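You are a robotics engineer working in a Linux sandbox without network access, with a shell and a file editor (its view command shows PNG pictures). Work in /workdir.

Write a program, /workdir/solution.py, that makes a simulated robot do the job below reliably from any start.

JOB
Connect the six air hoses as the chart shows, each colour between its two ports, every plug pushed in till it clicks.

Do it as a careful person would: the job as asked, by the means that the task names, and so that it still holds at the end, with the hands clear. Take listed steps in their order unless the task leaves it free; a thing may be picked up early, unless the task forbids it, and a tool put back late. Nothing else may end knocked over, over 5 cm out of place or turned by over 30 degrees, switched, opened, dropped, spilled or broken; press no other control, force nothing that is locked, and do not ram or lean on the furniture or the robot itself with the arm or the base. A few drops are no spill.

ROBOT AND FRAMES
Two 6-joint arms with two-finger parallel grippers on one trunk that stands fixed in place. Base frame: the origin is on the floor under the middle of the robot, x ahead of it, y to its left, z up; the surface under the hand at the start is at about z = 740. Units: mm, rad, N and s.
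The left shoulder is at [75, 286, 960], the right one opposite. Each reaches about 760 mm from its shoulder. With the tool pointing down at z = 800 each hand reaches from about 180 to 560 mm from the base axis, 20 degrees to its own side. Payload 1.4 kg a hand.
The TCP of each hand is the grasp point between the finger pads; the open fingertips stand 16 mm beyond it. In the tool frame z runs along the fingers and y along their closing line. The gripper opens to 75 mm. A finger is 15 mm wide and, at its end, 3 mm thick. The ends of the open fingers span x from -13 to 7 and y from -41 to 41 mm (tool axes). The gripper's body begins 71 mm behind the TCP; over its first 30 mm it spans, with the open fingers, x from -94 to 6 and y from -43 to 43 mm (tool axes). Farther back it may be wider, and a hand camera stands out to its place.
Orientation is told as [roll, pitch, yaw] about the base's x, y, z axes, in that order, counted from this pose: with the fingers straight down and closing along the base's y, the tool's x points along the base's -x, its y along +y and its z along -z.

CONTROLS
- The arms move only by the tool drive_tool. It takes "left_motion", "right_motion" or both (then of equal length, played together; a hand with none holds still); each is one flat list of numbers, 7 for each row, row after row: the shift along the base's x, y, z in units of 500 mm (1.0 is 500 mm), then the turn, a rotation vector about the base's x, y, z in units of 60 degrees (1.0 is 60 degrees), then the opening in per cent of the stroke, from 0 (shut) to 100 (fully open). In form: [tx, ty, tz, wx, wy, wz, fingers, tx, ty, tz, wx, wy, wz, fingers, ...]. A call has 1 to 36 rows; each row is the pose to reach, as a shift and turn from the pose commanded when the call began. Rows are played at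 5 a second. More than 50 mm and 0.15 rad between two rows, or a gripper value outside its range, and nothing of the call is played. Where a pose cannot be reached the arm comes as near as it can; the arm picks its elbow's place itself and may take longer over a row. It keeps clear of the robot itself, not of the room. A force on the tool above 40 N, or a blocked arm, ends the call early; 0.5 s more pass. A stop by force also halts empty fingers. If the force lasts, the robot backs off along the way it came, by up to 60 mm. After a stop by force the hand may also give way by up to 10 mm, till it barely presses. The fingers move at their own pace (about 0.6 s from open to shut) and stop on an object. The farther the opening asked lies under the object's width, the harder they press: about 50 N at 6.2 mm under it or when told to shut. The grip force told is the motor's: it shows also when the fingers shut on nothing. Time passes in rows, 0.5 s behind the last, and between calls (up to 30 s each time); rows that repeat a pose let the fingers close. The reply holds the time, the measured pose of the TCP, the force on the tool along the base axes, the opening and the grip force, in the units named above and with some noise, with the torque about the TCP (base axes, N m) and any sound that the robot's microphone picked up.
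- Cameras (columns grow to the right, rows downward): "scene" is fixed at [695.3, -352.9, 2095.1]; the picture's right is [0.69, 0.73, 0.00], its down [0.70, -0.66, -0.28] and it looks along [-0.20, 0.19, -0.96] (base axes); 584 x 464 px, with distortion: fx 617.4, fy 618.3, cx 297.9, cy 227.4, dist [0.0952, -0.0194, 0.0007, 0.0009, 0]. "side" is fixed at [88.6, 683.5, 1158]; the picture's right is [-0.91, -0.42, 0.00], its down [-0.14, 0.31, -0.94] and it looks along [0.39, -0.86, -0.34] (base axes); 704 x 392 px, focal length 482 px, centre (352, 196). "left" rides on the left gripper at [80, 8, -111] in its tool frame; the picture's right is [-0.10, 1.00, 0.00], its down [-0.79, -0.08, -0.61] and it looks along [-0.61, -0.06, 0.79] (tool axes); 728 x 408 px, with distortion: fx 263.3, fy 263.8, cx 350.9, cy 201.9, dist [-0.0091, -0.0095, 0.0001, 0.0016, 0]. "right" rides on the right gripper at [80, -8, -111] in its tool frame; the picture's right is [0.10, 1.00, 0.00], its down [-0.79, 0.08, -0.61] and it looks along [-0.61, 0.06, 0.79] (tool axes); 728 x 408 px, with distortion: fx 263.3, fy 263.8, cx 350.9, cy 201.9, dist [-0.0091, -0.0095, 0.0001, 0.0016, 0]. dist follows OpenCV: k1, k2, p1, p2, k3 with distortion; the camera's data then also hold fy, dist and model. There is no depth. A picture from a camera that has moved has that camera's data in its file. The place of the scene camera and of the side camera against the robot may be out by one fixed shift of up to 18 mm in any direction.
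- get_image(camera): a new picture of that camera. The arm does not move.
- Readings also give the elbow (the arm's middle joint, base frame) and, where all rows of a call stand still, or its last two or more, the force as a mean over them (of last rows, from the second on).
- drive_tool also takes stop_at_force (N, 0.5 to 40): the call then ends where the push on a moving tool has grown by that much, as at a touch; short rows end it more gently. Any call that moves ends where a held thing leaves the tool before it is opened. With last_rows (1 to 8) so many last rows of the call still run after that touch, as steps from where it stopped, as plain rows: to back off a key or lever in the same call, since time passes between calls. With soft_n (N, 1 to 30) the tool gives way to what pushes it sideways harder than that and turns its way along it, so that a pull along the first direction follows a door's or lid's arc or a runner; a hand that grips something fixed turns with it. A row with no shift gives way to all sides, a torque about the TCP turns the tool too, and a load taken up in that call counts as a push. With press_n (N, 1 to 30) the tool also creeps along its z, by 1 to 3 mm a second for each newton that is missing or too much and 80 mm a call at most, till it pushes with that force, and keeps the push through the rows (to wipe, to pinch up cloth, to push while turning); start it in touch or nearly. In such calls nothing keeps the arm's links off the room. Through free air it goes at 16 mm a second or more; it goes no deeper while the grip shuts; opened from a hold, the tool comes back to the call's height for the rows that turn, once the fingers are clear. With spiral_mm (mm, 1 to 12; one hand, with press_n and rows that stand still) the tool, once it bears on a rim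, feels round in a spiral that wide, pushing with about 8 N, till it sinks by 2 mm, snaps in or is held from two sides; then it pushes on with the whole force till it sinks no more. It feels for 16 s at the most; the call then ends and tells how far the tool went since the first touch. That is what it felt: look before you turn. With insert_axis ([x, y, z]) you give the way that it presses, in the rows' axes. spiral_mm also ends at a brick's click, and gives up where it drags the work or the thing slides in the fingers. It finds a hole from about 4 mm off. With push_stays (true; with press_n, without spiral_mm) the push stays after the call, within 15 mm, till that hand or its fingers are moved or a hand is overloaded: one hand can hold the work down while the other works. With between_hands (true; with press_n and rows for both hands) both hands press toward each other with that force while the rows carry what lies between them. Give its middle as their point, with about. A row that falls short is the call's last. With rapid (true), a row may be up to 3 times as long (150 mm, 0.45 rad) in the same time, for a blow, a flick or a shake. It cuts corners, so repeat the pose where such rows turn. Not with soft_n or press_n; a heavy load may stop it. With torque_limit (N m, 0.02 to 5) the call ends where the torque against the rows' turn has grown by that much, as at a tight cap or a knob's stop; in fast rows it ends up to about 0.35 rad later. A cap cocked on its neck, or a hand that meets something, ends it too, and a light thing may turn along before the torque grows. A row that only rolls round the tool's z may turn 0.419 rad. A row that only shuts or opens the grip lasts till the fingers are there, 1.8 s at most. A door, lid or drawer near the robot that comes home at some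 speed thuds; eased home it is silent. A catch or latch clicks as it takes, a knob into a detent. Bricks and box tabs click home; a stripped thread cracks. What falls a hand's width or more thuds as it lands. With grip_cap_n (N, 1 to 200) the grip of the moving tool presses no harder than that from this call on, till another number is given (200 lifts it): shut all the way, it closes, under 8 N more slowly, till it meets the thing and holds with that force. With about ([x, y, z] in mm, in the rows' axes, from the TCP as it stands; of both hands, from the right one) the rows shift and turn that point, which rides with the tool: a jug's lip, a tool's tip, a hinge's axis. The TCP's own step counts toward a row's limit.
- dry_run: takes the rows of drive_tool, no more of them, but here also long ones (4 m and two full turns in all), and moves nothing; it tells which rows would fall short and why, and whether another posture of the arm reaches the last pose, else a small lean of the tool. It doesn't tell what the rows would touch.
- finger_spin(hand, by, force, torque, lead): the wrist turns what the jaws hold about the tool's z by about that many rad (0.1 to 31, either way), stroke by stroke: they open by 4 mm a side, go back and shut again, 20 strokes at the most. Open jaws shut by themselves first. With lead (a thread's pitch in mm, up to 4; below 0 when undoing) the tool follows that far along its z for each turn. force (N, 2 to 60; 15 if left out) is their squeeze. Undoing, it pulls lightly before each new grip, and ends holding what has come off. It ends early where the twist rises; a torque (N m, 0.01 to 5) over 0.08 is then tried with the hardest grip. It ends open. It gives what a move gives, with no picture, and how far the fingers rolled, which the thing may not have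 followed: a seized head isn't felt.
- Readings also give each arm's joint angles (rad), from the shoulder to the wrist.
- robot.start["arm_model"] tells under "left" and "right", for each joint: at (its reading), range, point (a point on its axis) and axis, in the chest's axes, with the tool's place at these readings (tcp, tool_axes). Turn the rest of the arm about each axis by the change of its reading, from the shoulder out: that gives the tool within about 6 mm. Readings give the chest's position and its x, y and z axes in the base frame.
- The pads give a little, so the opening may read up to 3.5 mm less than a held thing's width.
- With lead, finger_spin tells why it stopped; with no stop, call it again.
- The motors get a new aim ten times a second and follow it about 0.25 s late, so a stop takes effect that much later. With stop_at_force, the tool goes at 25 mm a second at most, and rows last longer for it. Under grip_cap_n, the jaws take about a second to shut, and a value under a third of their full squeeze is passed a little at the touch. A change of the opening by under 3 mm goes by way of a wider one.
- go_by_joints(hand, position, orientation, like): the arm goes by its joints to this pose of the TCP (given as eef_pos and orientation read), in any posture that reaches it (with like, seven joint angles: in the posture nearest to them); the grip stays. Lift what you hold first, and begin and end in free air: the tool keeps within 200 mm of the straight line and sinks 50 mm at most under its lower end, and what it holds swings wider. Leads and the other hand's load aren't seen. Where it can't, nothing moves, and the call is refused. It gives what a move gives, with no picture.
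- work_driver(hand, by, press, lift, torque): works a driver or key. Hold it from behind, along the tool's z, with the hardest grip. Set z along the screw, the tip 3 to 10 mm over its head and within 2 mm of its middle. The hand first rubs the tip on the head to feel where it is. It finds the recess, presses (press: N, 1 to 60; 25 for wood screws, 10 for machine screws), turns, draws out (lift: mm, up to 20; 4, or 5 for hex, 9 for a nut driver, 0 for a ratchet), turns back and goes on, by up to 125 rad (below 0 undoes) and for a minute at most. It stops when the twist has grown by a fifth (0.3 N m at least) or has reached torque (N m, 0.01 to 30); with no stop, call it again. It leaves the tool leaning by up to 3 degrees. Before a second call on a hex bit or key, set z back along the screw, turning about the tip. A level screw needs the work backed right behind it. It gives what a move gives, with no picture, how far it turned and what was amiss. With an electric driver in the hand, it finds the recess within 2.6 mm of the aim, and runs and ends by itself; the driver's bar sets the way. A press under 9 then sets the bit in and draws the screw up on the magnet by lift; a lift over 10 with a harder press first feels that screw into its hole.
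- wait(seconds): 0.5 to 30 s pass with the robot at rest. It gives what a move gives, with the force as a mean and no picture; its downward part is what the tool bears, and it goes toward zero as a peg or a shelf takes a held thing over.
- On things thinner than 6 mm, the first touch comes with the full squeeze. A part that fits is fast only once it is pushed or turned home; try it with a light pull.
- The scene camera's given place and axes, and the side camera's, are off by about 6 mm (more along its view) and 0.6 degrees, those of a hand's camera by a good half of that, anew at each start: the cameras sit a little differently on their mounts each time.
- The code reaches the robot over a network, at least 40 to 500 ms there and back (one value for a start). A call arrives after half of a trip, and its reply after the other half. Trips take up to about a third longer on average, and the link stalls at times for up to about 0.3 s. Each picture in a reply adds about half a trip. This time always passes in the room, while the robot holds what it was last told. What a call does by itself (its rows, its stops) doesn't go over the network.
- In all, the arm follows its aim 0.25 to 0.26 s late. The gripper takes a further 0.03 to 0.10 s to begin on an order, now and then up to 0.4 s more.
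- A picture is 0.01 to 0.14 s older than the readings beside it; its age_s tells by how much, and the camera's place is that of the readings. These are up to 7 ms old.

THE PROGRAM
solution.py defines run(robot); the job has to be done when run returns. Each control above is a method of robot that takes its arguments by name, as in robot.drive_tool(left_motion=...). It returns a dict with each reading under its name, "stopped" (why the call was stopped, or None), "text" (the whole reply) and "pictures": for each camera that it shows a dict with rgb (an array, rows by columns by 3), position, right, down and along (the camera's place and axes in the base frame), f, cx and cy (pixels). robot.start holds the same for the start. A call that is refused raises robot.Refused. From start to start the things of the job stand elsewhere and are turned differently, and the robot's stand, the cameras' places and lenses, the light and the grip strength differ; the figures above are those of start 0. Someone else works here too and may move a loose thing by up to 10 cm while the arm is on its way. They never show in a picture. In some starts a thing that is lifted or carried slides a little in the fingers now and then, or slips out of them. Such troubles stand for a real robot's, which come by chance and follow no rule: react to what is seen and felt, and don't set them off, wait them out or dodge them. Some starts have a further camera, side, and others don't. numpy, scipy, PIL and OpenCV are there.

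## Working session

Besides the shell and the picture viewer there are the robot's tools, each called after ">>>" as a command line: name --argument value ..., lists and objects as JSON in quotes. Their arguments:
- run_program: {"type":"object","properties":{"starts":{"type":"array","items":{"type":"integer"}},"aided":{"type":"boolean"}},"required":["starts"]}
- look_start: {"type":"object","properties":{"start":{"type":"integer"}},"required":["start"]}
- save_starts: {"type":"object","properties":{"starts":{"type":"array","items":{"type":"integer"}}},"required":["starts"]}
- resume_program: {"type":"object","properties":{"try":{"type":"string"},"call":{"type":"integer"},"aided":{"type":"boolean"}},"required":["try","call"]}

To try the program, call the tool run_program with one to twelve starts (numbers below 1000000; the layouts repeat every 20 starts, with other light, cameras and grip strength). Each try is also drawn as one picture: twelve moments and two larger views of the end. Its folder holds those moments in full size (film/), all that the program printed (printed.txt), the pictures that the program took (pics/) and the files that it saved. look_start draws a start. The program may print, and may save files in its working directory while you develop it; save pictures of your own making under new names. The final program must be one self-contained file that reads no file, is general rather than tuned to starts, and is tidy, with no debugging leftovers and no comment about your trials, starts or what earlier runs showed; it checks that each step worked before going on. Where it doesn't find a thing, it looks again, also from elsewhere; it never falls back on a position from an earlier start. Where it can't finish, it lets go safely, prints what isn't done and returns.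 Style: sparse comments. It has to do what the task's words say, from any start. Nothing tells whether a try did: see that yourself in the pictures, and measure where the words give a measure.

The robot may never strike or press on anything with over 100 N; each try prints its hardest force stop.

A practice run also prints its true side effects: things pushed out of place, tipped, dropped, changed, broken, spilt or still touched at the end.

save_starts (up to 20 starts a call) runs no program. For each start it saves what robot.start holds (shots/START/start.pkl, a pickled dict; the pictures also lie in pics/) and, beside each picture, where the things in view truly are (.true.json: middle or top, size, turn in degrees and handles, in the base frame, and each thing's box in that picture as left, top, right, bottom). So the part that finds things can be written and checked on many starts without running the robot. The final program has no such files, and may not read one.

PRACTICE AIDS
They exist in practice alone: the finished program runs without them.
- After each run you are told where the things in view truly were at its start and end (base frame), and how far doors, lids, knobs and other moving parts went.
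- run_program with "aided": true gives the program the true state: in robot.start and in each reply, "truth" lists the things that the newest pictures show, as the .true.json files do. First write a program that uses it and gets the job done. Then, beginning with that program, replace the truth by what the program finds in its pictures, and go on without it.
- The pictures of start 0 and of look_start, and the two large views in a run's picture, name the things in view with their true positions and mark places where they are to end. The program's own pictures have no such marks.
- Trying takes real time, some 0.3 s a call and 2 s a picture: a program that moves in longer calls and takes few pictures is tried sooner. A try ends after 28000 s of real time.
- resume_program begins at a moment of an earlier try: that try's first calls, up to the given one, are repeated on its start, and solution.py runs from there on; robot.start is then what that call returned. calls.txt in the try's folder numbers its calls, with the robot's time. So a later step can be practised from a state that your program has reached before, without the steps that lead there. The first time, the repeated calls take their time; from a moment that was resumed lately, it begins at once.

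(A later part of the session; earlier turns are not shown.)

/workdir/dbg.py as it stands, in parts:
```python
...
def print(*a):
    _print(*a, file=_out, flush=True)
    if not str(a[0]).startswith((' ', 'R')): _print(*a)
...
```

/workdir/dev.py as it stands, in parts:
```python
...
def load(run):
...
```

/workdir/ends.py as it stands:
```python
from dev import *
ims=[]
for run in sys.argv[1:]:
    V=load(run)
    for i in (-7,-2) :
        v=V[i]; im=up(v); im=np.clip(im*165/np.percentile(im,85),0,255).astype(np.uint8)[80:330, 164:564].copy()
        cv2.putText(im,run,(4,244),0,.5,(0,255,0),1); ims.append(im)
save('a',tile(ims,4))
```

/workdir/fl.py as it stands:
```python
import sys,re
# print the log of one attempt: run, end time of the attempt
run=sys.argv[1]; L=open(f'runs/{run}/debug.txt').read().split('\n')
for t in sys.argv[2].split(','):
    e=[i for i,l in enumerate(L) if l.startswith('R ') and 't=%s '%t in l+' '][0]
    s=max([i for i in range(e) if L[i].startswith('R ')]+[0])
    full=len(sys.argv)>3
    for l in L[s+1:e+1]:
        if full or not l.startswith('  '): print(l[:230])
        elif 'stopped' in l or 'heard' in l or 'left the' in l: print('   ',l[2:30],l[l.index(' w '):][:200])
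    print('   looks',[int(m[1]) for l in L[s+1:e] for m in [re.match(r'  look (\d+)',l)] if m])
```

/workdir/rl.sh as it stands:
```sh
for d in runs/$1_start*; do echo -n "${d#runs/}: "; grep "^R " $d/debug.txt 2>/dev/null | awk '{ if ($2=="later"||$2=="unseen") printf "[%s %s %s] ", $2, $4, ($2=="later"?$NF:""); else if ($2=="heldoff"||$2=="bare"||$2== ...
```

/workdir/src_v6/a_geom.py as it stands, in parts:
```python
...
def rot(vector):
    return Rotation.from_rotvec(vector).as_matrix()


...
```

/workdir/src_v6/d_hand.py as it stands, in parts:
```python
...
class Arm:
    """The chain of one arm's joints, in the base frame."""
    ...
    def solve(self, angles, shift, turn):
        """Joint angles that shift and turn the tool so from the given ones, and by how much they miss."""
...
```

>>> run_program --starts '[80,100,98,118,82,102,81,93,95,90]'

```text
start 80: the program ran to its end; ended at 651 s after 495 calls; force stops 0; side effects: none; picture: runs/015_start80/film.png
truly, at the start (base frame, mm): red air hose middle [322.0, 211.0, 744.0]; red hose plug middle [418.0, 152.0, 747.0], turned -104.0 degrees; red hose plug middle [434.0, 220.0, 747.0], turned -104.0 degrees; blue air hose middle [301.0, 8.0, 745.0]; blue hose plug middle [398.0, -40.0, 759.0], turned -95.0 degrees; blue hose plug middle [415.0, 42.0, 747.0], turned -89.0 degrees; black air hose middle [391.0, -68.0, 749.0]; black hose plug middle [484.0, -34.0, 749.0], turned 96.0 degrees; black hose plug middle [471.0, -1.0, 747.0], turned 141.0 degrees; blue air hose middle [359.0, -74.0, 747.0]; blue hose plug middle [463.0, -109.0, 747.0], turned -127.0 degrees; blue hose plug middle [432.0, -156.0, 747.0], turned -120.0 degrees; black air hose middle [293.0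, -281.0, 744.0]; black hose plug middle [393.0, -232.0, 747.0], turned -80.0 degrees; black hose plug middle [402.0, -285.0, 747.0], turned -75.0 degrees; yellow air hose middle [282.0, -355.0, 745.0]
truly, at the end (base frame, mm): red air hose middle [439.0, 95.0, 778.0]; red hose plug middle [534.0, -10.0, 785.0], turned -91.0 degrees; red hose plug middle [534.0, 200.0, 785.0], turned -89.0 degrees; blue air hose middle [438.0, 28.0, 773.0]; blue hose plug middle [534.0, -47.0, 785.0], turned -88.0 degrees; blue hose plug middle [534.0, 134.0, 785.0], turned -87.0 degrees; black air hose middle [432.0, -1.0, 772.0]; black hose plug middle [534.0, -81.0, 785.0], turned -94.0 degrees; black hose plug middle [534.0, 55.0, 785.0], turned -90.0 degrees; blue air hose middle [462.0, -207.0, 778.0]; blue hose plug middle [534.0, -118.0, 784.0], turned -90.0 degrees; blue hose plug middle [533.0, -333.0, 785.0], turned -97.0 degrees; black air hose middle [435.0, -178.0, 776.0]; black hose plug middle [534.0, -154.0, 785.0], turned -91.0 degrees; black hose plug middle [534.0, -255.0, 785.0], turned -91.0 degrees; yellow air hose middle [441.0, -296.0, 766.0]

start 100: the program ran to its end; ended at 838 s after 589 calls; force stops 1, the hardest at 40 N; side effects: none; picture: runs/015_start100/film.png
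truly, at the start (base frame, mm): red air hose middle [322.0, 211.0, 744.0]; red hose plug middle [418.0, 152.0, 747.0], turned -104.0 degrees; red hose plug middle [434.0, 220.0, 747.0], turned -104.0 degrees; blue air hose middle [301.0, 8.0, 745.0]; blue hose plug middle [398.0, -40.0, 759.0], turned -95.0 degrees; blue hose plug middle [415.0, 42.0, 747.0], turned -89.0 degrees; black air hose middle [391.0, -68.0, 749.0]; black hose plug middle [484.0, -34.0, 749.0], turned 96.0 degrees; black hose plug middle [471.0, -1.0, 747.0], turned 141.0 degrees; blue air hose middle [359.0, -74.0, 747.0]; blue hose plug middle [463.0, -109.0, 747.0], turned -127.0 degrees; blue hose plug middle [432.0, -156.0, 747.0], turned -120.0 degrees; black air hose middle [293.0, -281.0, 744.0]; black hose plug middle [393.0, -232.0, 747.0], turned -80.0 degrees; black hose plug middle [402.0, -285.0, 747.0], turned -75.0 degrees; yellow air hose middle [282.0, -355.0, 745.0]
truly, at the end (base frame, mm): red air hose middle [439.0, 96.0, 774.0]; red hose plug middle [534.0, -10.0, 785.0], turned -91.0 degrees; red hose plug middle [534.0, 200.0, 785.0], turned -90.0 degrees; blue air hose middle [435.0, 46.0, 770.0]; blue hose plug middle [534.0, -46.0, 785.0], turned -91.0 degrees; blue hose plug middle [534.0, 135.0, 785.0], turned -89.0 degrees; black air hose middle [433.0, -18.0, 770.0]; black hose plug middle [534.0, 55.0, 785.0], turned 90.0 degrees; black hose plug middle [534.0, -82.0, 785.0], turned 91.0 degrees; blue air hose middle [453.0, -215.0, 773.0]; blue hose plug middle [534.0, -119.0, 785.0], turned -89.0 degrees; blue hose plug middle [534.0, -333.0, 785.0], turned -95.0 degrees; black air hose middle [430.0, -194.0, 773.0]; black hose plug middle [534.0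, -154.0, 785.0], turned -90.0 degrees; black hose plug middle [534.0, -255.0, 784.0], turned -90.0 degrees; yellow air hose middle [444.0, -295.0, 769.0]

start 98: the program ran to its end; ended at 681 s after 454 calls; force stops 0; side effects: none; picture: runs/015_start98/film.png
truly, at the start (base frame, mm): red air hose middle [347.0, 375.0, 744.0]; red hose plug middle [450.0, 332.0, 747.0], turned -94.0 degrees; red hose plug middle [455.0, 402.0, 747.0], turned -94.0 degrees; blue air hose middle [334.0, 182.0, 745.0]; blue hose plug middle [446.0, 188.0, 748.0], turned -69.0 degrees; blue hose plug middle [415.0, 266.0, 747.0], turned -61.0 degrees; black air hose middle [369.0, 120.0, 746.0]; black hose plug middle [470.0, 71.0, 747.0], turned -98.0 degrees; black hose plug middle [479.0, 145.0, 747.0], turned -96.0 degrees; blue air hose middle [373.0, -4.0, 744.0]; blue hose plug middle [484.0, 11.0, 747.0], turned -101.0 degrees; blue hose plug middle [472.0, -58.0, 747.0], turned -101.0 degrees; black air hose middle [311.0, -159.0, 744.0]; black hose plug middle [391.0, -80.0, 747.0], turned -64.0 degrees; black hose plug middle [422.0, -143.0, 747.0], turned -64.0 degrees; yellow air hose middle [283.0, -274.0, 744.0]
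truly, at the end (base frame, mm): red air hose middle [439.0, 245.0, 773.0]; red hose plug middle [534.0, 140.0, 785.0], turned -91.0 degrees; red hose plug middle [534.0, 350.0, 785.0], turned -90.0 degrees; blue air hose middle [435.0, 196.0, 768.0]; blue hose plug middle [534.0, 105.0, 785.0], turned -92.0 degrees; blue hose plug middle [534.0, 285.0, 785.0], turned -89.0 degrees; black air hose middle [431.0, 137.0, 769.0]; black hose plug middle [534.0, 68.0, 785.0], turned -90.0 degrees; black hose plug middle [534.0, 205.0, 785.0], turned -90.0 degrees; blue air hose middle [440.0, -75.0, 768.0]; blue hose plug middle [534.0, 31.0, 784.0], turned -87.0 degrees; blue hose plug middle [533.0, -184.0, 785.0], turned -94.0 degrees; black air hose middle [431.0, -60.0, 764.0]; black hose plug middle [533.0, -4.0, 784.0], turned -90.0 degrees; black hose plug middle [534.0, -105.0, 785.0], turned -90.0 degrees; yellow air hose middle [439.0, -145.0, 773.0]

start 118: the program ran to its end; ended at 581 s after 431 calls; force stops 0; side effects: none; picture: runs/015_start118/film.png
truly, at the start (base frame, mm): red air hose middle [347.0, 375.0, 744.0]; red hose plug middle [450.0, 332.0, 747.0], turned -94.0 degrees; red hose plug middle [455.0, 402.0, 747.0], turned -94.0 degrees; blue air hose middle [334.0, 182.0, 745.0]; blue hose plug middle [446.0, 188.0, 748.0], turned -69.0 degrees; blue hose plug middle [415.0, 266.0, 747.0], turned -61.0 degrees; black air hose middle [369.0, 120.0, 746.0]; black hose plug middle [470.0, 71.0, 747.0], turned -98.0 degrees; black hose plug middle [479.0, 145.0, 747.0], turned -96.0 degrees; blue air hose middle [373.0, -4.0, 744.0]; blue hose plug middle [484.0, 11.0, 747.0], turned -101.0 degrees; blue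 hose plug middle [472.0, -58.0, 747.0], turned -101.0 degrees; black air hose middle [311.0, -159.0, 744.0]; black hose plug middle [391.0, -80.0, 747.0], turned -64.0 degrees; black hose plug middle [422.0, -143.0, 747.0], turned -64.0 degrees; yellow air hose middle [283.0, -274.0, 744.0]
truly, at the end (base frame, mm): red air hose middle [439.0, 245.0, 774.0]; red hose plug middle [534.0, 140.0, 785.0], turned -91.0 degrees; red hose plug middle [534.0, 350.0, 785.0], turned -89.0 degrees; blue air hose middle [435.0, 196.0, 768.0]; blue hose plug middle [533.0, 105.0, 785.0], turned -92.0 degrees; blue hose plug middle [534.0, 285.0, 785.0], turned -89.0 degrees; black air hose middle [431.0, 137.0, 769.0]; black hose plug middle [534.0, 68.0, 785.0], turned -91.0 degrees; black hose plug middle [534.0, 205.0, 785.0], turned -90.0 degrees; blue air hose middle [441.0, -76.0, 769.0]; blue hose plug middle [534.0, 31.0, 785.0], turned -88.0 degrees; blue hose plug middle [534.0, -184.0, 785.0], turned -92.0 degrees; black air hose middle [429.0, -56.0, 771.0]; black hose plug middle [534.0, -4.0, 785.0], turned -90.0 degrees; black hose plug middle [534.0, -105.0, 785.0], turned -90.0 degrees; yellow air hose middle [439.0, -145.0, 775.0]

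start 82: the program ran to its end; ended at 565 s after 426 calls; force stops 0; side effects: none; picture: runs/015_start82/film.png
truly, at the start (base frame, mm): red air hose middle [302.0, 236.0, 747.0]; red hose plug middle [389.0, 166.0, 753.0], turned -112.0 degrees; red hose plug middle [409.0, 219.0, 748.0], turned -117.0 degrees; blue air hose middle [391.0, 239.0, 744.0]; blue hose plug middle [500.0, 209.0, 747.0], turned -87.0 degrees; blue hose plug middle [495.0, 280.0, 747.0], turned -89.0 degrees; black air hose middle [378.0, 127.0, 744.0]; black hose plug middle [468.0, 61.0, 747.0], turned -108.0 degrees; black hose plug middle [490.0, 127.0, 747.0], turned -108.0 degrees; blue air hose middle [347.0, -27.0, 744.0]; blue hose plug middle [457.0, -6.0, 747.0], turned -98.0 degrees; blue hose plug middle [448.0, -76.0, 747.0], turned -98.0 degrees; black air hose middle [390.0, -148.0, 744.0]; black hose plug middle [498.0, -120.0, 747.0], turned -94.0 degrees; black hose plug middle [494.0, -189.0, 747.0], turned -94.0 degrees; yellow air hose middle [298.0, -273.0, 744.0]
truly, at the end (base frame, mm): red air hose middle [439.0, 186.0, 773.0]; red hose plug middle [534.0, 90.0, 785.0], turned -90.0 degrees; red hose plug middle [534.0, 299.0, 785.0], turned -87.0 degrees; blue air hose middle [441.0, 160.0, 770.0]; blue hose plug middle [534.0, 55.0, 785.0], turned -93.0 degrees; blue hose plug middle [534.0, 235.0, 785.0], turned -91.0 degrees; black air hose middle [433.0, 87.0, 764.0]; black hose plug middle [534.0, 18.0, 785.0], turned -91.0 degrees; black hose plug middle [534.0, 155.0, 785.0], turned -89.0 degrees; blue air hose middle [441.0, -125.0, 773.0]; blue hose plug middle [534.0, -18.0, 785.0], turned -89.0 degrees; blue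 hose plug middle [534.0, -235.0, 785.0], turned -91.0 degrees; black air hose middle [429.0, -108.0, 769.0]; black hose plug middle [534.0, -54.0, 785.0], turned -89.0 degrees; black hose plug middle [534.0, -155.0, 785.0], turned -90.0 degrees; yellow air hose middle [439.0, -194.0, 776.0]

start 102: the program ran to its end; ended at 540 s after 436 calls; force stops 0; side effects: none; picture: runs/015_start102/film.png
truly, at the start (base frame, mm): red air hose middle [302.0, 236.0, 747.0]; red hose plug middle [389.0, 166.0, 753.0], turned -112.0 degrees; red hose plug middle [409.0, 219.0, 748.0], turned -117.0 degrees; blue air hose middle [391.0, 239.0, 744.0]; blue hose plug middle [500.0, 209.0, 747.0], turned -87.0 degrees; blue hose plug middle [495.0, 280.0, 747.0], turned -89.0 degrees; black air hose middle [378.0, 127.0, 744.0]; black hose plug middle [468.0, 61.0, 747.0], turned -108.0 degrees; black hose plug middle [490.0, 127.0, 747.0], turned -108.0 degrees; blue air hose middle [347.0, -27.0, 744.0]; blue hose plug middle [457.0, -6.0, 747.0], turned -98.0 degrees; blue hose plug middle [448.0, -76.0, 747.0], turned -98.0 degrees; black air hose middle [390.0, -148.0, 744.0]; black hose plug middle [498.0, -120.0, 747.0], turned -94.0 degrees; black hose plug middle [494.0, -189.0, 747.0], turned -94.0 degrees; yellow air hose middle [298.0, -273.0, 744.0]
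truly, at the end (base frame, mm): red air hose middle [439.0, 186.0, 774.0]; red hose plug middle [534.0, 90.0, 785.0], turned -90.0 degrees; red hose plug middle [534.0, 299.0, 785.0], turned -86.0 degrees; blue air hose middle [439.0, 158.0, 768.0]; blue hose plug middle [534.0, 55.0, 785.0], turned -93.0 degrees; blue hose plug middle [533.0, 235.0, 784.0], turned -91.0 degrees; black air hose middle [433.0, 87.0, 764.0]; black hose plug middle [534.0, 18.0, 785.0], turned -90.0 degrees; black hose plug middle [534.0, 155.0, 785.0], turned -89.0 degrees; blue air hose middle [441.0, -125.0, 772.0]; blue hose plug middle [534.0, -18.0, 785.0], turned -88.0 degrees; blue hose plug middle [534.0, -235.0, 785.0], turned -91.0 degrees; black air hose middle [430.0, -107.0, 769.0]; black hose plug middle [534.0, -54.0, 785.0], turned -90.0 degrees; black hose plug middle [534.0, -155.0, 785.0], turned -90.0 degrees; yellow air hose middle [439.0, -194.0, 775.0]

start 81: the program ran to its end; ended at 686 s after 511 calls; force stops 0; side effects: none; picture: runs/015_start81/film.png
truly, at the start (base frame, mm): red air hose middle [393.0, 273.0, 744.0]; red hose plug middle [497.0, 231.0, 747.0], turned -94.0 degrees; red hose plug middle [502.0, 301.0, 747.0], turned -94.0 degrees; blue air hose middle [304.0, 109.0, 744.0]; blue hose plug middle [415.0, 89.0, 747.0], turned -82.0 degrees; blue hose plug middle [405.0, 159.0, 747.0], turned -82.0 degrees; black air hose middle [348.0, -68.0, 744.0]; black hose plug middle [455.0, -82.0, 747.0], turned -80.0 degrees; black hose plug middle [453.0, -38.0, 747.0], turned -91.0 degrees; blue air hose middle [400.0, -24.0, 749.0]; blue hose plug middle [488.0, -72.0, 747.0], turned 74.0 degrees; blue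 hose plug middle [461.0, -106.0, 759.0], turned 26.0 degrees; black air hose middle [344.0, -232.0, 746.0]; black hose plug middle [439.0, -174.0, 747.0], turned -76.0 degrees; black hose plug middle [454.0, -228.0, 748.0], turned -71.0 degrees; yellow air hose middle [409.0, -284.0, 750.0]
truly, at the end (base frame, mm): red air hose middle [439.0, 145.0, 774.0]; red hose plug middle [534.0, 40.0, 785.0], turned -91.0 degrees; red hose plug middle [534.0, 250.0, 785.0], turned -89.0 degrees; blue air hose middle [435.0, 94.0, 767.0]; blue hose plug middle [534.0, 4.0, 785.0], turned -91.0 degrees; blue hose plug middle [534.0, 184.0, 784.0], turned -88.0 degrees; black air hose middle [432.0, 37.0, 769.0]; black hose plug middle [534.0, -32.0, 785.0], turned -90.0 degrees; black hose plug middle [534.0, 105.0, 785.0], turned -90.0 degrees; blue air hose middle [441.0, -173.0, 779.0]; blue hose plug middle [534.0, -284.0, 785.0], turned 87.0 degrees; blue hose plug middle [534.0, -68.0, 785.0], turned 91.0 degrees; black air hose middle [429.0, -156.0, 768.0]; black hose plug middle [534.0, -104.0, 785.0], turned -90.0 degrees; black hose plug middle [534.0, -205.0, 785.0], turned -90.0 degrees; yellow air hose middle [443.0, -240.0, 783.0]

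start 93: the program ran to its end; ended at 567 s after 426 calls; force stops 0; side effects: none; picture: runs/015_start93/film.png
truly, at the start (base frame, mm): red air hose middle [360.0, 396.0, 744.0]; red hose plug middle [454.0, 336.0, 747.0], turned -104.0 degrees; red hose plug middle [471.0, 404.0, 747.0], turned -104.0 degrees; blue air hose middle [358.0, 305.0, 744.0]; blue hose plug middle [431.0, 220.0, 747.0], turned -121.0 degrees; blue hose plug middle [467.0, 280.0, 747.0], turned -121.0 degrees; black air hose middle [345.0, 90.0, 744.0]; black hose plug middle [457.0, 92.0, 747.0], turned -71.0 degrees; black hose plug middle [435.0, 158.0, 747.0], turned -71.0 degrees; blue air hose middle [366.0, -13.0, 746.0]; blue hose plug middle [468.0, 27.0, 747.0], turned -85.0 degrees; blue hose plug middle [474.0, -26.0, 747.0], turned -80.0 degrees; black air hose middle [316.0, -72.0, 746.0]; black hose plug middle [419.0, -111.0, 747.0], turned -127.0 degrees; black hose plug middle [394.0, -146.0, 747.0], turned -116.0 degrees; yellow air hose middle [389.0, -283.0, 744.0]
truly, at the end (base frame, mm): red air hose middle [439.0, 245.0, 773.0]; red hose plug middle [534.0, 140.0, 785.0], turned -91.0 degrees; red hose plug middle [534.0, 350.0, 785.0], turned -90.0 degrees; blue air hose middle [435.0, 194.0, 771.0]; blue hose plug middle [534.0, 104.0, 785.0], turned -91.0 degrees; blue hose plug middle [534.0, 285.0, 785.0], turned -89.0 degrees; black air hose middle [432.0, 137.0, 767.0]; black hose plug middle [534.0, 68.0, 785.0], turned -91.0 degrees; black hose plug middle [534.0, 205.0, 785.0], turned -90.0 degrees; blue air hose middle [440.0, -77.0, 775.0]; blue hose plug middle [534.0, -184.0, 785.0], turned 88.0 degrees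; blue hose plug middle [534.0, 31.0, 785.0], turned 92.0 degrees; black air hose middle [430.0, -55.0, 766.0]; black hose plug middle [534.0, -4.0, 785.0], turned -90.0 degrees; black hose plug middle [534.0, -105.0, 785.0], turned -90.0 degrees; yellow air hose middle [439.0, -144.0, 775.0]

start 95: the program ran to its end; ended at 643 s after 432 calls; force stops 0; side effects: none; picture: runs/015_start95/film.png
truly, at the start (base frame, mm): red air hose middle [261.0, 312.0, 744.0]; red hose plug middle [363.0, 267.0, 747.0], turned -96.0 degrees; red hose plug middle [370.0, 336.0, 747.0], turned -96.0 degrees; blue air hose middle [305.0, 200.0, 744.0]; blue hose plug middle [401.0, 144.0, 747.0], turned -102.0 degrees; blue hose plug middle [416.0, 212.0, 747.0], turned -102.0 degrees; black air hose middle [341.0, 43.0, 746.0]; black hose plug middle [449.0, 19.0, 747.0], turned -85.0 degrees; black hose plug middle [446.0, 77.0, 747.0], turned -90.0 degrees; blue air hose middle [315.0, 12.0, 744.0]; blue hose plug middle [419.0, 54.0, 747.0], turned -86.0 degrees; blue hose plug middle [424.0, -16.0, 747.0], turned -86.0 degrees; black air hose middle [328.0, -223.0, 746.0]; black hose plug middle [426.0, -168.0, 747.0], turned -78.0 degrees; black hose plug middle [436.0, -225.0, 748.0], turned -72.0 degrees; yellow air hose middle [327.0, -281.0, 746.0]
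truly, at the end (base frame, mm): red air hose middle [389.0, 195.0, 774.0]; red hose plug middle [484.0, 90.0, 785.0], turned -91.0 degrees; red hose plug middle [484.0, 300.0, 785.0], turned -90.0 degrees; blue air hose middle [386.0, 145.0, 768.0]; blue hose plug middle [484.0, 54.0, 785.0], turned -91.0 degrees; blue hose plug middle [484.0, 235.0, 785.0], turned -90.0 degrees; black air hose middle [381.0, 87.0, 769.0]; black hose plug middle [484.0, 18.0, 785.0], turned -91.0 degrees; black hose plug middle [484.0, 155.0, 785.0], turned -89.0 degrees; blue air hose middle [392.0, -130.0, 767.0]; blue hose plug middle [484.0, -19.0, 784.0], turned -87.0 degrees; blue hose plug middle [484.0, -234.0, 785.0], turned -92.0 degrees; black air hose middle [389.0, -101.0, 771.0]; black hose plug middle [483.0, -54.0, 785.0], turned -91.0 degrees; black hose plug middle [484.0, -154.0, 784.0], turned -94.0 degrees; yellow air hose middle [391.0, -191.0, 768.0]

start 90: the program ran to its end; ended at 688 s after 461 calls; force stops 0; side effects: none; picture: runs/015_start90/film.png
truly, at the start (base frame, mm): red air hose middle [329.0, 425.0, 744.0]; red hose plug middle [411.0, 350.0, 747.0], turned -114.0 degrees; red hose plug middle [440.0, 414.0, 747.0], turned -114.0 degrees; blue air hose middle [390.0, 264.0, 744.0]; blue hose plug middle [499.0, 237.0, 747.0], turned -86.0 degrees; blue hose plug middle [494.0, 306.0, 747.0], turned -86.0 degrees; black air hose middle [375.0, 148.0, 744.0]; black hose plug middle [484.0, 122.0, 747.0], turned -85.0 degrees; black hose plug middle [478.0, 192.0, 747.0], turned -85.0 degrees; blue air hose middle [333.0, 18.0, 744.0]; blue hose plug middle [428.0, 84.0, 747.0], turned -72.0 degrees; blue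 hose plug middle [442.0, 12.0, 747.0], turned -73.0 degrees; black air hose middle [243.0, 6.0, 744.0]; black hose plug middle [355.0, 2.0, 748.0], turned -108.0 degrees; black hose plug middle [334.0, -60.0, 747.0], turned -109.0 degrees; yellow air hose middle [352.0, -265.0, 744.0]
truly, at the end (base frame, mm): red air hose middle [439.0, 295.0, 775.0]; red hose plug middle [534.0, 190.0, 785.0], turned -91.0 degrees; red hose plug middle [534.0, 400.0, 785.0], turned -89.0 degrees; blue air hose middle [435.0, 245.0, 771.0]; blue hose plug middle [534.0, 154.0, 785.0], turned -91.0 degrees; blue hose plug middle [534.0, 335.0, 785.0], turned -89.0 degrees; black air hose middle [432.0, 186.0, 767.0]; black hose plug middle [534.0, 118.0, 785.0], turned -90.0 degrees; black hose plug middle [534.0, 255.0, 785.0], turned -90.0 degrees; blue air hose middle [441.0, -26.0, 770.0]; blue hose plug middle [534.0, 82.0, 785.0], turned -88.0 degrees; blue hose plug middle [534.0, -135.0, 785.0], turned -91.0 degrees; black air hose middle [429.0, -5.0, 770.0]; black hose plug middle [534.0, 46.0, 785.0], turned -90.0 degrees; black hose plug middle [534.0, -55.0, 785.0], turned -90.0 degrees; yellow air hose middle [439.0, -95.0, 774.0]
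```

```bash
cd /workdir; bash rl.sh 015; cat runs/015_start*/printed.txt | sort | uniq -c; python ends.py 015_start80 015_start100 015_start98 015_start118 015_start82 015_start102 015_start81 015_start93 015_start95 015_start90; grep -h "stopped in" runs/015_start100/debug.txt | cut -c1-330
```

```text
015_start100: SHUT:0.0 D:0.0 OPEN:1.5 C:1.2 IN:5.9 mv-B:17.4?@289 mv-B:15.4@333 mv-B:15.8?@375 mv-B:16.9@411 B:5.4?@436 B:11.4?@465 [later 'A', 6.1] mv-OUT:6.0@523 OUT:1.2 A:0.6 P:0.4 AIR:1.6 V:0.5 FEED:0.0 B:1.4 
015_start102: SHUT:0.0 D:0.0 C:0.0 OPEN:2.4 IN:0.0 B:0.0 P:0.0 AIR:0.0 A:0.0 mv-OUT:8.4@388 mv-OUT:12.5@420 OUT:1.2 V:0.9 FEED:0.1 
015_start118: OUT:0.1 A:0.0 B:0.0 IN:-0.0 C:0.0 OPEN:0.0 P:0.1 AIR:0.9 SHUT:1.0 D:4.0?@415 mv-D:9.5@448 D:0.0 V:0.3 FEED:0.0 
015_start80: SHUT:0.0 D:0.0 OPEN:2.0 C:1.8 [later 'A', 6.0] mv-OUT:6.2@242 OUT:4.2 mv-A:12.6@321 A:0.0 [later 'B', 8.1] mv-IN:8.1@410 B:-0.0 IN:1.0 P:0.4 AIR:1.7 V:0.4 FEED:2.6 
015_start81: OPEN:4.1 C:1.5!@141 C:0.0 OUT:0.0 A:0.2 IN:0.3 B:0.1 P:0.1 AIR:5.9 D:0.4 SHUT:2.4?@457 mv-SHUT:9.6@491 SHUT:1.2 [later 'V', 6.2] FEED:6.2 mv-V:17.4@625 V:0.6 
015_start82: SHUT:0.0 D:0.0 C:0.0 OPEN:0.0 IN:0.0 B:0.0 P:0.0 AIR:-0.0 A:0.2 mv-OUT:9.3@403 mv-OUT:11.3@437 OUT:0.8 V:0.0 FEED:0.3 
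015_start90: OUT:0.0 A:0.0 B:0.0 IN:0.0 C:0.0 OPEN:0.0!@356 OPEN:0.0 P:0.0 AIR:0.4 SHUT:0.2 D:0.0 V:0.8 FEED:0.7 
015_start93: SHUT:0.4 D:0.4 C:5.7 mv-OPEN:16.0@219 OPEN:0.0 IN:0.0 B:0.0 A:0.0 OUT:3.2 P:0.0 AIR:4.6 V:0.0 FEED:2.4 
015_start95: SHUT:0.0 D:0.0 FEED:0.0 V:4.7 OPEN:1.9 C:10.2 IN:0.0 B:13.6?@381 mv-B:7.6@419 B:0.1 OUT:0.0 A:0.7 P:0.0 AIR:-0.0 
015_start98: OUT:0.1 A:0.6 B:0.0 IN:0.2 C:0.0 OPEN:0.0 P:0.3 AIR:0.5 SHUT:1.0 D:4.1?@486 mv-D:10.5@527 D:2.1 V:0.9 FEED:0.4 
  drive call 510 t=733.5 right at [-53.8  -93.29  20.9 ] [ -2.78 -19.25   3.78] lag [0. 0. 0.] [0. 0. 0.] F [-4.5 -1.6  9.6] w 22.7 0.0 {'opening': 23, 'hold': 1} stopped in row 1 (right hand): the force on the tool passed its limit at 40 N (the reading 
```

View /workdir/v/a.png

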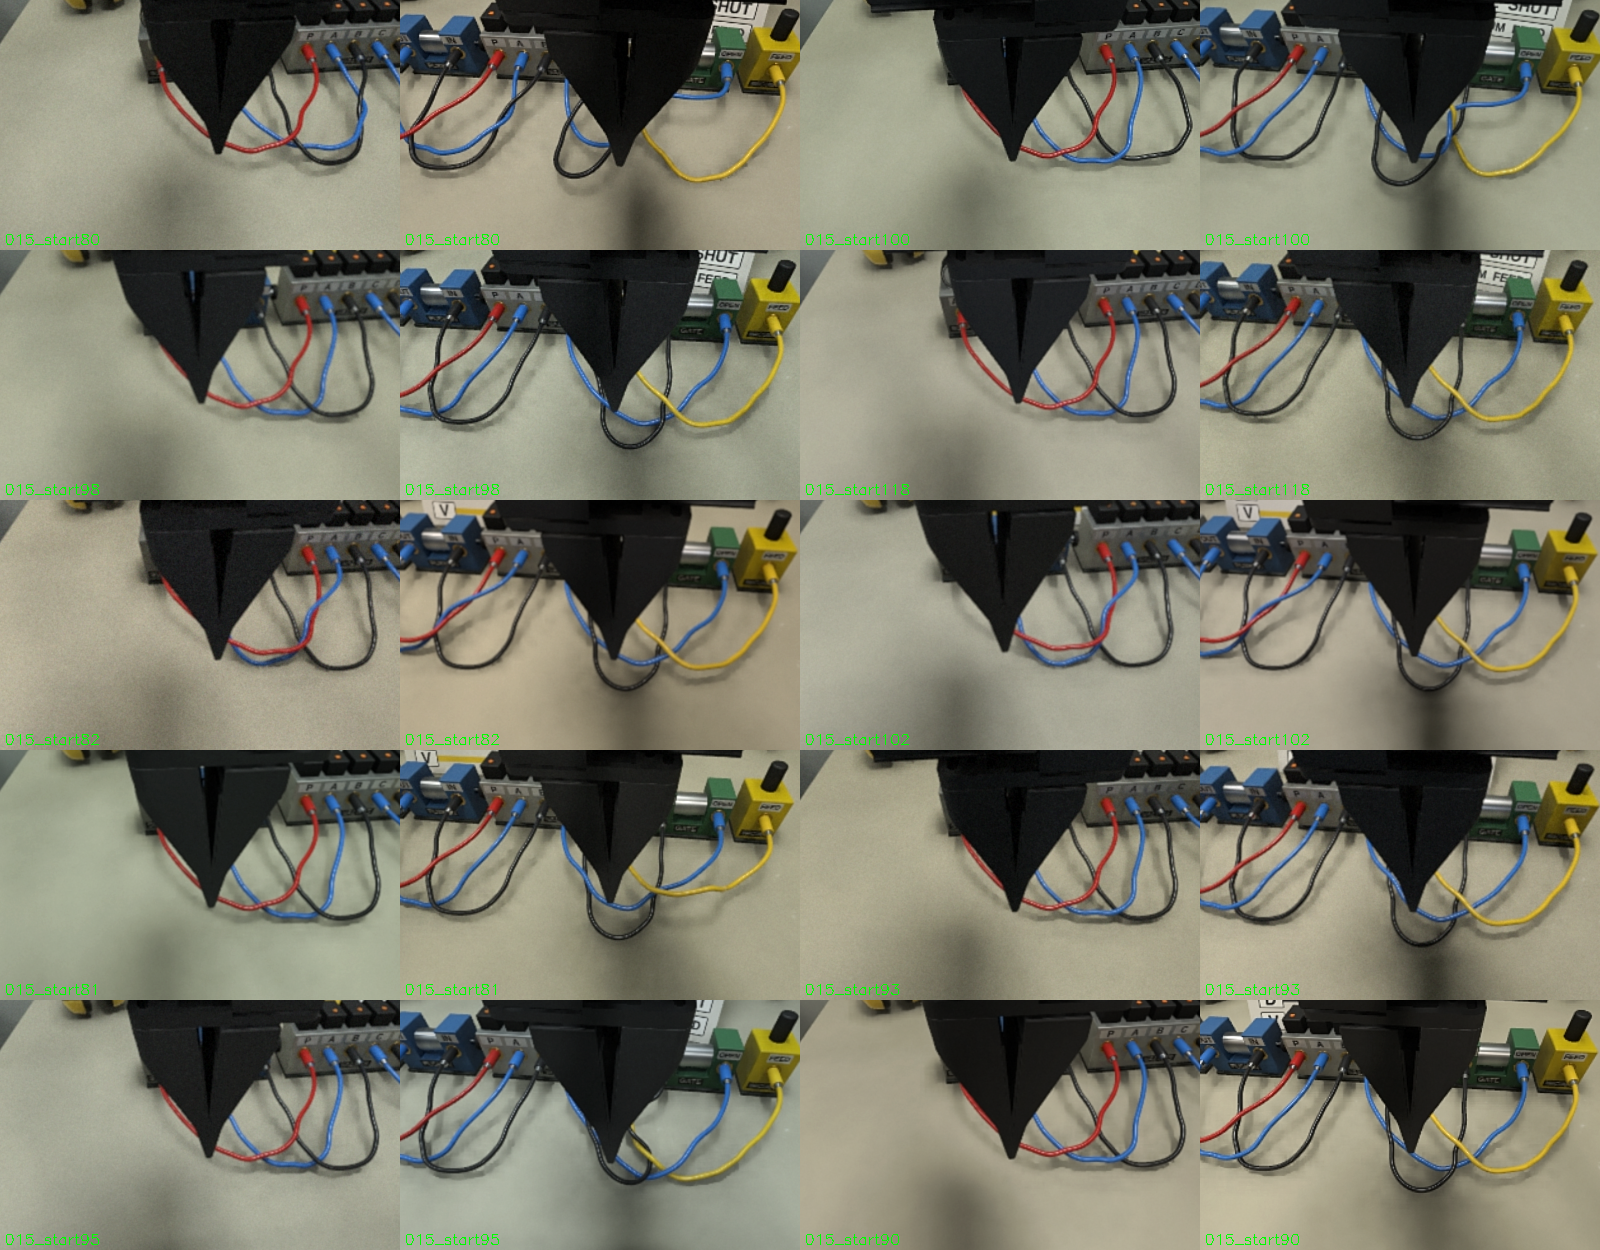

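```bash
cd /workdir && grep -n "call 510 " runs/015_start100/debug.txt | cut -c1-600; L=$(grep -n "call 510 " runs/015_start100/debug.txt | cut -d: -f1); sed -n "$((L-16)),$((L+5))p" runs/015_start100/debug.txt | cut -c1-230; python fl.py 015_start100 289,333,375,411,436,465 | cut -c1-220
```

```text
731:  drive call 510 t=733.5 right at [-53.8  -93.29  20.9 ] [ -2.78 -19.25   3.78] lag [0. 0. 0.] [0. 0. 0.] F [-4.5 -1.6  9.6] w 22.7 0.0 {'opening': 23, 'hold': 1} stopped in row 1 (right hand): the force on the tool passed its limit at 40 N (the reading 
 nose [-28.7    0.    25.72]
  drive call 500 t=717.4 right at [-50.54 -97.5   56.23] [ -1.51 -28.78   0.69] lag [-1.88  7.55 -2.27] [1.32 0.78 0.11] F [-2.2 -1.7  1.6] w 12.5 49.8 {'step': 25}  
  look 158 call 501 right marks 19 tcp [-50.14 -99.24  55.88] [ -1.8  -29.07   0.74] slack [ 0.16 -1.83 -0.77] [-0.26 -0.21 -0.16] cpu 0.1
  drive call 502 t=719.1 right at [-48.16 -92.79  53.58] [ -0.95 -27.21   0.8 ] lag [ 0.86 10.24 -1.56] [ 2.16  0.02 -0.31] F [-2.6 -3.4  0.1] w 12.5 49.9 {'step': 4}  
  drive call 503 t=720.4 right at [-42.41 -90.48  53.14] [ -0.39 -27.15   0.23] lag [ 2.8  10.74 -0.6 ] [ 2.5  -0.83 -0.36] F [ 0.2 -1.4  0.9] w 12.5 50.4 {'step': 3}  
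  look 159 call 504 right marks 21 tcp [-42.86 -91.21  53.21] [ -0.42 -27.24   0.23] slack [-0.09 -2.4  -1.04] [-0.34 -0.21 -0.18] cpu 0.1
 nose at [-5.38 -1.25 -1.92]
  drive call 505 t=724.1 right at [-27.73 -91.77  55.91] [ -0.37 -28.11  -0.37] lag [29.49 13.43 11.44] [ 3.13 -7.31 -0.64] F [-11.6  -2.6   1.8] w 12.5 50.0 {'step': 4}  
 entered [ 9.7  -2.17  1.75]
  drive call 506 t=726.6 right at [-23.96 -93.72  56.08] [ -1.27 -27.41   0.02] lag [65.41 16.02 30.51] [  4.34 -16.41  -1.61] F [-18.8  -2.5   9.5] w 12.5 49.7 {'step': 5}  
 pushed [13.36 -4.27  1.46] 23 False
  drive call 507 t=728.2 right at [-22.37 -94.42  55.58] [ -1.55 -27.34   0.42] lag [77.86 17.24 37.71] [  4.83 -19.77  -2.11] F [-20.5  -1.6  13.5] w 12.5 49.8 {'step': 5}  
 pushed [14.94 -4.84  0.92] 28 False
  drive call 508 t=729.8 right at [-16.74 -94.39  52.31] [ -2.06 -27.97   0.6 ] lag [86.36 17.69 47.84] [  5.44 -22.46  -2.25] F [-20.5  -2.5  12.1] w 12.8 50.0 {'step': 5}  ['heard: snap']
 pushed [20.68 -4.92 -1.93] 33 True
  drive call 509 t=732.4 right at [-34.74 -92.15  31.6 ] [ -2.97 -23.54   3.1 ] lag [11.95 12.83 22.36] [ 5.34 -5.13 -2.19] F [ 6.6 -1.  29.9] w 12.8 50.3 {'step': 15}  
  drive call 510 t=733.5 right at [-53.8  -93.29  20.9 ] [ -2.78 -19.25   3.78] lag [0. 0. 0.] [0. 0. 0.] F [-4.5 -1.6  9.6] w 22.7 0.0 {'opening': 23, 'hold': 1} stopped in row 1 (right hand): the force on the tool passed its lim
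  drive call 511 t=735.2 right at [-101.61  -93.35  134.38] [ -3.32 -17.17   3.84] lag [ 7.83 -0.02  6.06] [ 0.64 -2.05  0.09] F [ 2.4  0.6 -2. ] w 22.7 0.1 {'step': 30}  
  drive call 512 t=736.5 right at [-101.39  -92.85  135.38] [ -3.15 -17.05   3.78] lag [ 7.63 -0.52  5.06] [ 0.48 -2.17  0.09] F [-0.7  0.1  0.1] w 0.0 38.5 {'opening': 0, 'hold': 1}  
R V r cost 0.5 connect  in t=736 
  drive call 513 t=737.9 right at [-136.56  -46.45  155.95] [-0.22  2.08  0.23] lag [ 6.61 -0.62  4.41] [ 0.23 -2.07 -0.28] F [-2.9 -1.8 -1.3] w 0.0 38.9 {'opening': 0, 'step': 48}  
  drive call 514 t=738.8 right at [-131.63  -46.14  158.07] [ 0.3   0.48 -0.03] lag [ 1.64 -0.89  1.98] [-0.31 -0.48  0.01] F [3.5 1.2 0.1] w 0.0 38.4 {'opening': 0, 'step': 48}  
 loose [array([-131.01, -143.57,   32.71,   -0.34,    0.06,    0.46])]
 mate 0.5812024807359266 [-23.04  92.62  23.26   7.89  -0.  ] 0.28696411497989305
 plan B True right part [-23.04  92.62  23.26   7.89  -0.  ] score 0.29 cost 24.8 met 0.6 hit 1.8 in 0.0 -10 28.0 -14 21 3 False entry [0. 0. 0.]
 plan B False right part [-29.39  23.22  35.9    1.05   0.  ] score 0.00 cost 17.4 met 0.1 hit 0.0 in -0.0 -7 28.0 0 21 0 False entry [0. 0. 0.]
 exit [-42.87 -20.29   0.  ]
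 beside [-1.03 -1.11 13.81]
 short [ 0.44 -0.08  0.49] [ 2.1 -0.9  1.2]
 width 1.9
R B r cost 17.4 move MISSED  t=289 
   looks [59, 60, 61, 62, 63, 64, 65]
 loose []
 mate 0.7721548247778862 [  -2.62 -144.28    7.      4.67    0.  ] 0.19301839491416667
 plan B True right part [  -2.62 -144.28    7.      4.67    0.  ] score 0.19 cost 200.8 met 0.4 hit 22.0 in 29.4 -10 28.0 14 21 -3 False entry [-6.    0.23  0.  ]
 plan B False right part [-102.64    4.53   12.6    -1.29    0.  ] score 0.00 cost 15.4 met 1.1 hit 0.0 in 0.6 -7 28.0 0 21 0 False entry [4.11 7.42 0.  ]
 exit [ 3.67 41.62  0.  ]
 beside [-0.55 -0.62 11.84]
 short [ 0.93 -1.27  1.67] [-2.3 -1.7  0.7]
 width 5.1
R B r cost 15.4 move   t=333 
   looks [66, 67, 68, 69, 70, 71, 72]
 loose []
 mate 0.8927941010913943 [-14.06 -14.49  20.76   7.22   0.02] 0.12515011545957883
 loose []
 mate 0.5057411463476401 [ -0.65 -59.13  39.29   5.83  -0.3 ] 0.4071795363318964
 plan B True right part [ -0.65 -59.13  39.29   5.83  -0.3 ] score 0.41 cost 95.5 met 0.0 hit 12.7 in 1.0 -13 34 14 21 -3 False entry [-8.15 10.66  0.  ]
 plan B False right part [-121.95    3.08   12.6    -0.87    0.  ] score 0.00 cost 15.8 met 1.3 hit 0.0 in 0.1 -7 28.0 0 21 0 False entry [0. 0. 0.]
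 exit [-28.92  34.47   0.  ]
 beside [ 0.28 -1.64 12.64]
 short [ 0.71 -0.69  0.72] [ 1.  -0.1  1.6]
 width 1.9
R B r cost 15.8 move MISSED  t=375 
   looks [73, 74, 75, 76, 77, 78, 79, 80, 81, 82, 83]
 loose []
 mate 0.7485390868628259 [-8.15 25.39 14.74  7.97 -0.07] 0.19255577657212566
 plan B True right part [-8.15 25.39 14.74  7.97 -0.07] score 0.19 cost 120.3 met 0.0 hit 14.5 in 1.3 -13 28.0 -14 21 3 False entry [-17.88  -2.1    0.  ]
 plan B False right part [-138.09   26.34    7.     -1.36    0.  ] score 0.00 cost 16.9 met 0.0 hit 0.0 in 0.1 -7 12 0 21 0 True entry [0. 0. 0.]
 exit [-6.42 44.64  0.  ]
 beside [-0.79  0.99 15.88]
 short [ 1.69 -0.92  0.9 ] [-0.4  0.3  0.3]
 width 5.1
R B r cost 16.9 move   t=411 
   looks [84, 85, 86, 87, 88, 89, 90]
 loose [array([-33.  ,   0.85,   7.  ,  -0.19,   0.  ,   0.69])]
 mate 0.14295806787447873 [-33.     0.85   7.    -0.19   0.  ] 0.68579016397382
 plan B True right part [-33.     0.85   7.    -0.19   0.  ] score 0.69 cost 5.4 met 0.9 hit 0.2 in 1.1 -13 28.0 -14 18 0 False entry [ 2.3  11.78  0.  ]
 exit [-27.79  29.88   0.  ]
 refit [-33.2    1.44   7.    -0.19   0.  ] 0.63
 refit [-36.3    1.8    6.67  -0.27  -0.1 ] 0.48
 wide [-39.3    2.6    7.46  -0.26  -0.14] 0.51
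 beside [-0.43 -1.02 12.12]
 short [-3.59 -0.66 12.4 ] [-10.1   2.1  14.9]
R B r cost 5.4 connect MISSED FAILED t=436 
   looks [91, 92, 93, 94, 95, 96]
 loose [array([-33.72,   1.51,   7.  ,  -0.2 ,   0.  ,   0.71])]
 mate 0.14679110427990777 [-33.72   1.51   7.    -0.2    0.  ] 0.7079806078286658
 plan B True right part [-33.72   1.51   7.    -0.2    0.  ] score 0.71 cost 11.4 met 1.1 hit 0.2 in 0.9 -13 28.0 -14 18 0 False entry [ 2.41 11.76  0.  ]
 plan B False right part [-81.74   8.93   7.    -0.1    0.  ] score 0.00 cost 13.6 met 2.1 hit 0.0 in 0.0 -7 28.0 0 21 0 False entry [0. 0. 0.]
 exit [-26.45   5.43   0.  ]
 refit [-33.47   1.59   7.    -0.16   0.  ] 0.64
 refit [-34.     0.8    7.    -0.24   0.  ] 0.46
 wide [-36.88   1.31   7.45  -0.24  -0.11] 0.45
 beside [-2.45 -0.41 11.09]
 short [-0.3   1.94  5.62] [-5.8  0.1  5.8]
 width 0.0
R B r cost 11.4 connect MISSED FAILED t=465 
   looks [97, 98, 99, 100, 101, 102, 103]
```

```bash
cd /workdir && for f in runs/01[1245]_start*/debug.txt; do grep -B1 -A1 -E "^ pushed .* (28|33) True" $f | grep -v "^--" | sed "s|^|${f:5:12} |" | cut -c1-190; done | grep -v pushed | head -50; cat runs/01[1245]_start*/debug.txt | grep -E "^ pushed" | awk '{print $(NF-1), $NF}' | sort | uniq -c; sed -n '/^508/,/^511/p' runs/015_start100/calls.txt | cut -c1-400
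```

```text
011_start32/   drive call 142 t=174.9 left at [-18.57  57.4   56.97] [  0.86 -27.9   -1.02] lag [73.96 -2.76 27.93] [ -2.19 -18.33   5.73] F [-27.8   1.4   7.4] w 12.4 49.9 {'step': 5}  ['he
011_start32/   drive call 143 t=176.7 left at [-25.26  54.33  55.95] [ -0.11 -27.54  -0.54] lag [ 1.23 -0.43 -1.49] [-0.36 -0.34  0.41] F [-3.6  2.8  2.1] w 12.4 49.8 {'step': 15}  
011_start34/   drive call 312 t=419.9 right at [ -19.83 -238.67   52.  ] [ -1.57 -27.03   1.27] lag [73.72  0.09 40.25] [  1.82 -19.15  -4.29] F [-28.6  -0.8  14.7] w 12.5 59.8 {'step': 5}  
011_start34/   drive call 313 t=421.7 right at [ -25.56 -235.68   51.79] [  0.05 -27.41   0.62] lag [ 2.82 -7.34  1.93] [-1.18 -0.94 -0.27] F [ 3.2  3.3 -0.8] w 12.5 59.9 {'step': 15}  
012_start40/   drive call 411 t=531.8 right at [-24.14  85.05  60.51] [ -0.5  -28.07   0.09] lag [73.27  4.34 35.39] [  2.04 -18.32  -5.26] F [-25.6  -0.7   0.5] w 12.3 49.6 {'step': 5}  ['h
012_start40/   drive call 412 t=533.7 right at [-31.41  90.8   59.19] [  0.46 -27.85   0.09] lag [4.38 2.76 1.63] [ 0.17 -1.01  0.14] F [-0.2 -0.5 -3.2] w 12.3 49.9 {'step': 15}  
012_start40/   drive call 490 t=624.0 right at [-22.1   84.58  58.48] [ -1.08 -28.12   0.32] lag [68.3   1.1  31.55] [  2.01 -17.71  -5.38] F [-26.4  -1.2   4.7] w 12.5 50.0 {'step': 5}  ['h
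012_start40/   drive call 491 t=625.8 right at [-29.39  90.31  56.84] [ -0.13 -28.19   0.33] lag [ 0.16 -0.5  -2.03] [ 0.02 -0.29 -0.  ] F [0.7 0.5 1.3] w 12.5 50.2 {'step': 15}  
012_start41/   drive call 116 t=159.4 right at [-17.4  -22.98  60.  ] [ -1.79 -27.96   0.86] lag [79.45  6.34 41.08] [  3.69 -20.58  -5.5 ] F [-28.4  -1.5   6.1] w 12.5 51.0 {'step': 5}  ['h
012_start41/   drive call 117 t=161.5 right at [-24.53 -17.71  58.71] [  0.18 -28.1    0.2 ] lag [-1.13  1.67 -0.33] [ 0.22  0.17 -0.33] F [ 4.   2.2 -1.1] w 12.5 51.0 {'step': 15}  
012_start58/   drive call 82 t=130.0 left at [-20.11  56.32  55.45] [  0.8  -27.78  -0.26] lag [71.98 -3.93 32.93] [ -2.01 -18.17   3.95] F [-26.6   2.3   8. ] w 12.6 54.0 {'step': 5}  ['hea
012_start58/   drive call 83 t=132.1 left at [-26.06  54.32  53.77] [ -0.07 -27.95  -0.08] lag [-1.   -1.45 -1.52] [-0.21  0.27  0.1 ] F [-0.6 -0.4  4. ] w 12.6 54.3 {'step': 15}  
014_start61/   drive call 373 t=481.9 right at [-18.84 -22.74  59.1 ] [ -1.83 -27.68   1.07] lag [79.94  4.74 39.83] [  3.5  -20.69  -5.59] F [-29.6  -1.2   7.1] w 12.5 51.4 {'step': 5}  ['h
014_start61/   drive call 374 t=484.0 right at [-26.02 -17.52  57.82] [  0.25 -28.15   0.06] lag [-0.95 -0.08 -1.07] [-0.08  0.47 -0.14] F [4.3 1.8 1. ] w 12.5 51.4 {'step': 15}  
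014_start78/   drive call 83 t=127.2 left at [-20.49  56.27  56.23] [  1.13 -27.47  -0.86] lag [72.8  -3.97 33.78] [ -2.29 -18.61   4.09] F [-28.3   3.2  10.9] w 12.6 54.0 {'step': 5}  ['hea
014_start78/   drive call 84 t=129.2 left at [-26.22  54.6   54.82] [ -0.05 -28.13  -0.53] lag [-0.66 -1.78 -1.47] [-0.2   0.36  0.2 ] F [ 0.9 -2.   5.9] w 12.6 54.7 {'step': 15}  
014_start78/   drive call 146 t=219.6 left at [-23.25 156.6   57.72] [  1.06 -26.83  -0.4 ] lag [77.58 -3.37 35.91] [ -1.06 -19.41   2.09] F [-19.2  -1.9  10.8] w 12.6 54.4 {'step': 5}  ['he
014_start78/   drive call 147 t=221.6 left at [-27.98 155.08  55.97] [  0.48 -27.68  -0.43] lag [ 1.03 -0.12 -0.36] [0.13 0.16 0.22] F [ 1.5 -0.7  3. ] w 12.6 53.8 {'step': 15}  
015_start100   drive call 508 t=729.8 right at [-16.74 -94.39  52.31] [ -2.06 -27.97   0.6 ] lag [86.36 17.69 47.84] [  5.44 -22.46  -2.25] F [-20.5  -2.5  12.1] w 12.8 50.0 {'step': 5}  ['h
015_start100   drive call 509 t=732.4 right at [-34.74 -92.15  31.6 ] [ -2.97 -23.54   3.1 ] lag [11.95 12.83 22.36] [ 5.34 -5.13 -2.19] F [ 6.6 -1.  29.9] w 12.8 50.3 {'step': 15}  
015_start118   drive call 82 t=120.8 left at [-20.47  56.55  56.73] [  0.69 -27.66  -0.51] lag [74.23 -3.63 33.6 ] [ -2.14 -18.54   4.04] F [-26.7   0.5   7.1] w 12.5 53.7 {'step': 5}  ['hea
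015_start118   drive call 83 t=122.7 left at [-25.97  54.85  55.32] [ -0.12 -27.82  -0.33] lag [ 0.23 -1.55 -1.17] [-0.43  0.02  0.17] F [ 1.5 -0.4  2.5] w 12.5 54.2 {'step': 15}  
015_start98/   drive call 377 t=570.0 right at [-19.46 -59.84  53.98] [ -1.46 -27.08   0.73] lag [69.78 -1.36 35.68] [  1.61 -17.07  -6.32] F [-25.5  -0.1   3.7] w 12.5 53.7 {'step': 5}  ['h
015_start98/   drive call 378 t=572.2 right at [-27.24 -53.23  52.86] [  0.1  -26.94   0.46] lag [ 1.78 -2.87  0.67] [-1.01  0.07 -0.49] F [-3.5 -1.3 -2. ] w 12.5 53.7 {'step': 15}  
     13 23 False
    470 23 True
      4 28 False
      9 28 True
      1 33 False
      3 33 True
508 729.8 s drive_tool
509 732.4 s drive_tool
510 733.5 s drive_tool
511 735.2 s drive_tool
```

```bash
cd /workdir && cat > m37.py <<'EOF'
from dev import *
s=pickle.load(open('shots/0/start.pkl','rb'))
for side in ('right',):
    m=s['arm_model'][side]; print(np.array(m['range'])); print(np.array(m['axis']))
V=load('015_start100'); r=V[159].log['reply']; print(r['right_joint angles'], r['right_eef_pos'], r['right_orientation'])
arm=Arm(s['arm_model']['right'],s['chest position']); q=np.array(r['right_joint angles'])[arm.turning]
for shift,turn in (([15,0,3],[0,0,0]),([45,13,14],[3,-8,-.6]),([84,14,33],[3.5,-16.6,-1.6]),([98,14,40],[3.7,-20,-2]),([112,14,47],[3.8,-23,-2])):
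    print(arm.solve(q,np.array(shift,float),rot(np.radians(turn))))
print(V[160].log['reply']['right_joint angles'], V[157].log['reply']['right_joint angles'])
EOF
python m37.py; grep -n "call 50[5-9] " runs/015_start100/debug.txt | cut -c150-500
```

```text
[[-2.58  3.02]
 [-1.54  2.06]
 [ 0.    0.  ]
 [ 0.03  3.05]
 [-1.54  1.54]
 [ 0.03  3.11]
 [-2.06  2.06]]
[[ 0.    0.    1.  ]
 [-0.22  0.98  0.  ]
 [ 0.    0.    0.  ]
 [-0.22  0.98  0.  ]
 [-0.22  0.98  0.  ]
 [-0.98 -0.22 -0.  ]
 [ 0.    0.01 -1.  ]]
[0.274, 0.632, 0.0, 1.784, 0.244, 1.693, 0.239] [502.6, -186.4, 796.7] [0.005, -0.495, 0.002]
(array([0.26, 0.67, 1.7 , 0.29, 1.69, 0.23]), np.float64(0.014582256406671497))
(array([0.27, 0.67, 1.71, 0.13, 1.69, 0.25]), np.float64(0.016697405367604057))
(array([0.26, 0.69, 1.67, 0.  , 1.72, 0.24]), np.float64(0.003170466173715634))
(array([ 0.26,  0.7 ,  1.66, -0.05,  1.73,  0.24]), np.float64(0.006466927463051303))
(array([ 0.26,  0.72,  1.63, -0.1 ,  1.74,  0.23]), np.float64(0.01129473906340222))
[0.377, 0.611, 0.0, 1.346, 1.162, 1.553, 0.374] [-0.129, 0.658, 0.0, 1.894, 0.478, 2.047, 1.363]
 w 12.5 50.0 {'step': 4}  
.5] w 12.5 49.7 {'step': 5}  
.5] w 12.5 49.8 {'step': 5}  
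.1] w 12.8 50.0 {'step': 5}  ['heard: snap']
12.8 50.3 {'step': 15}  
```

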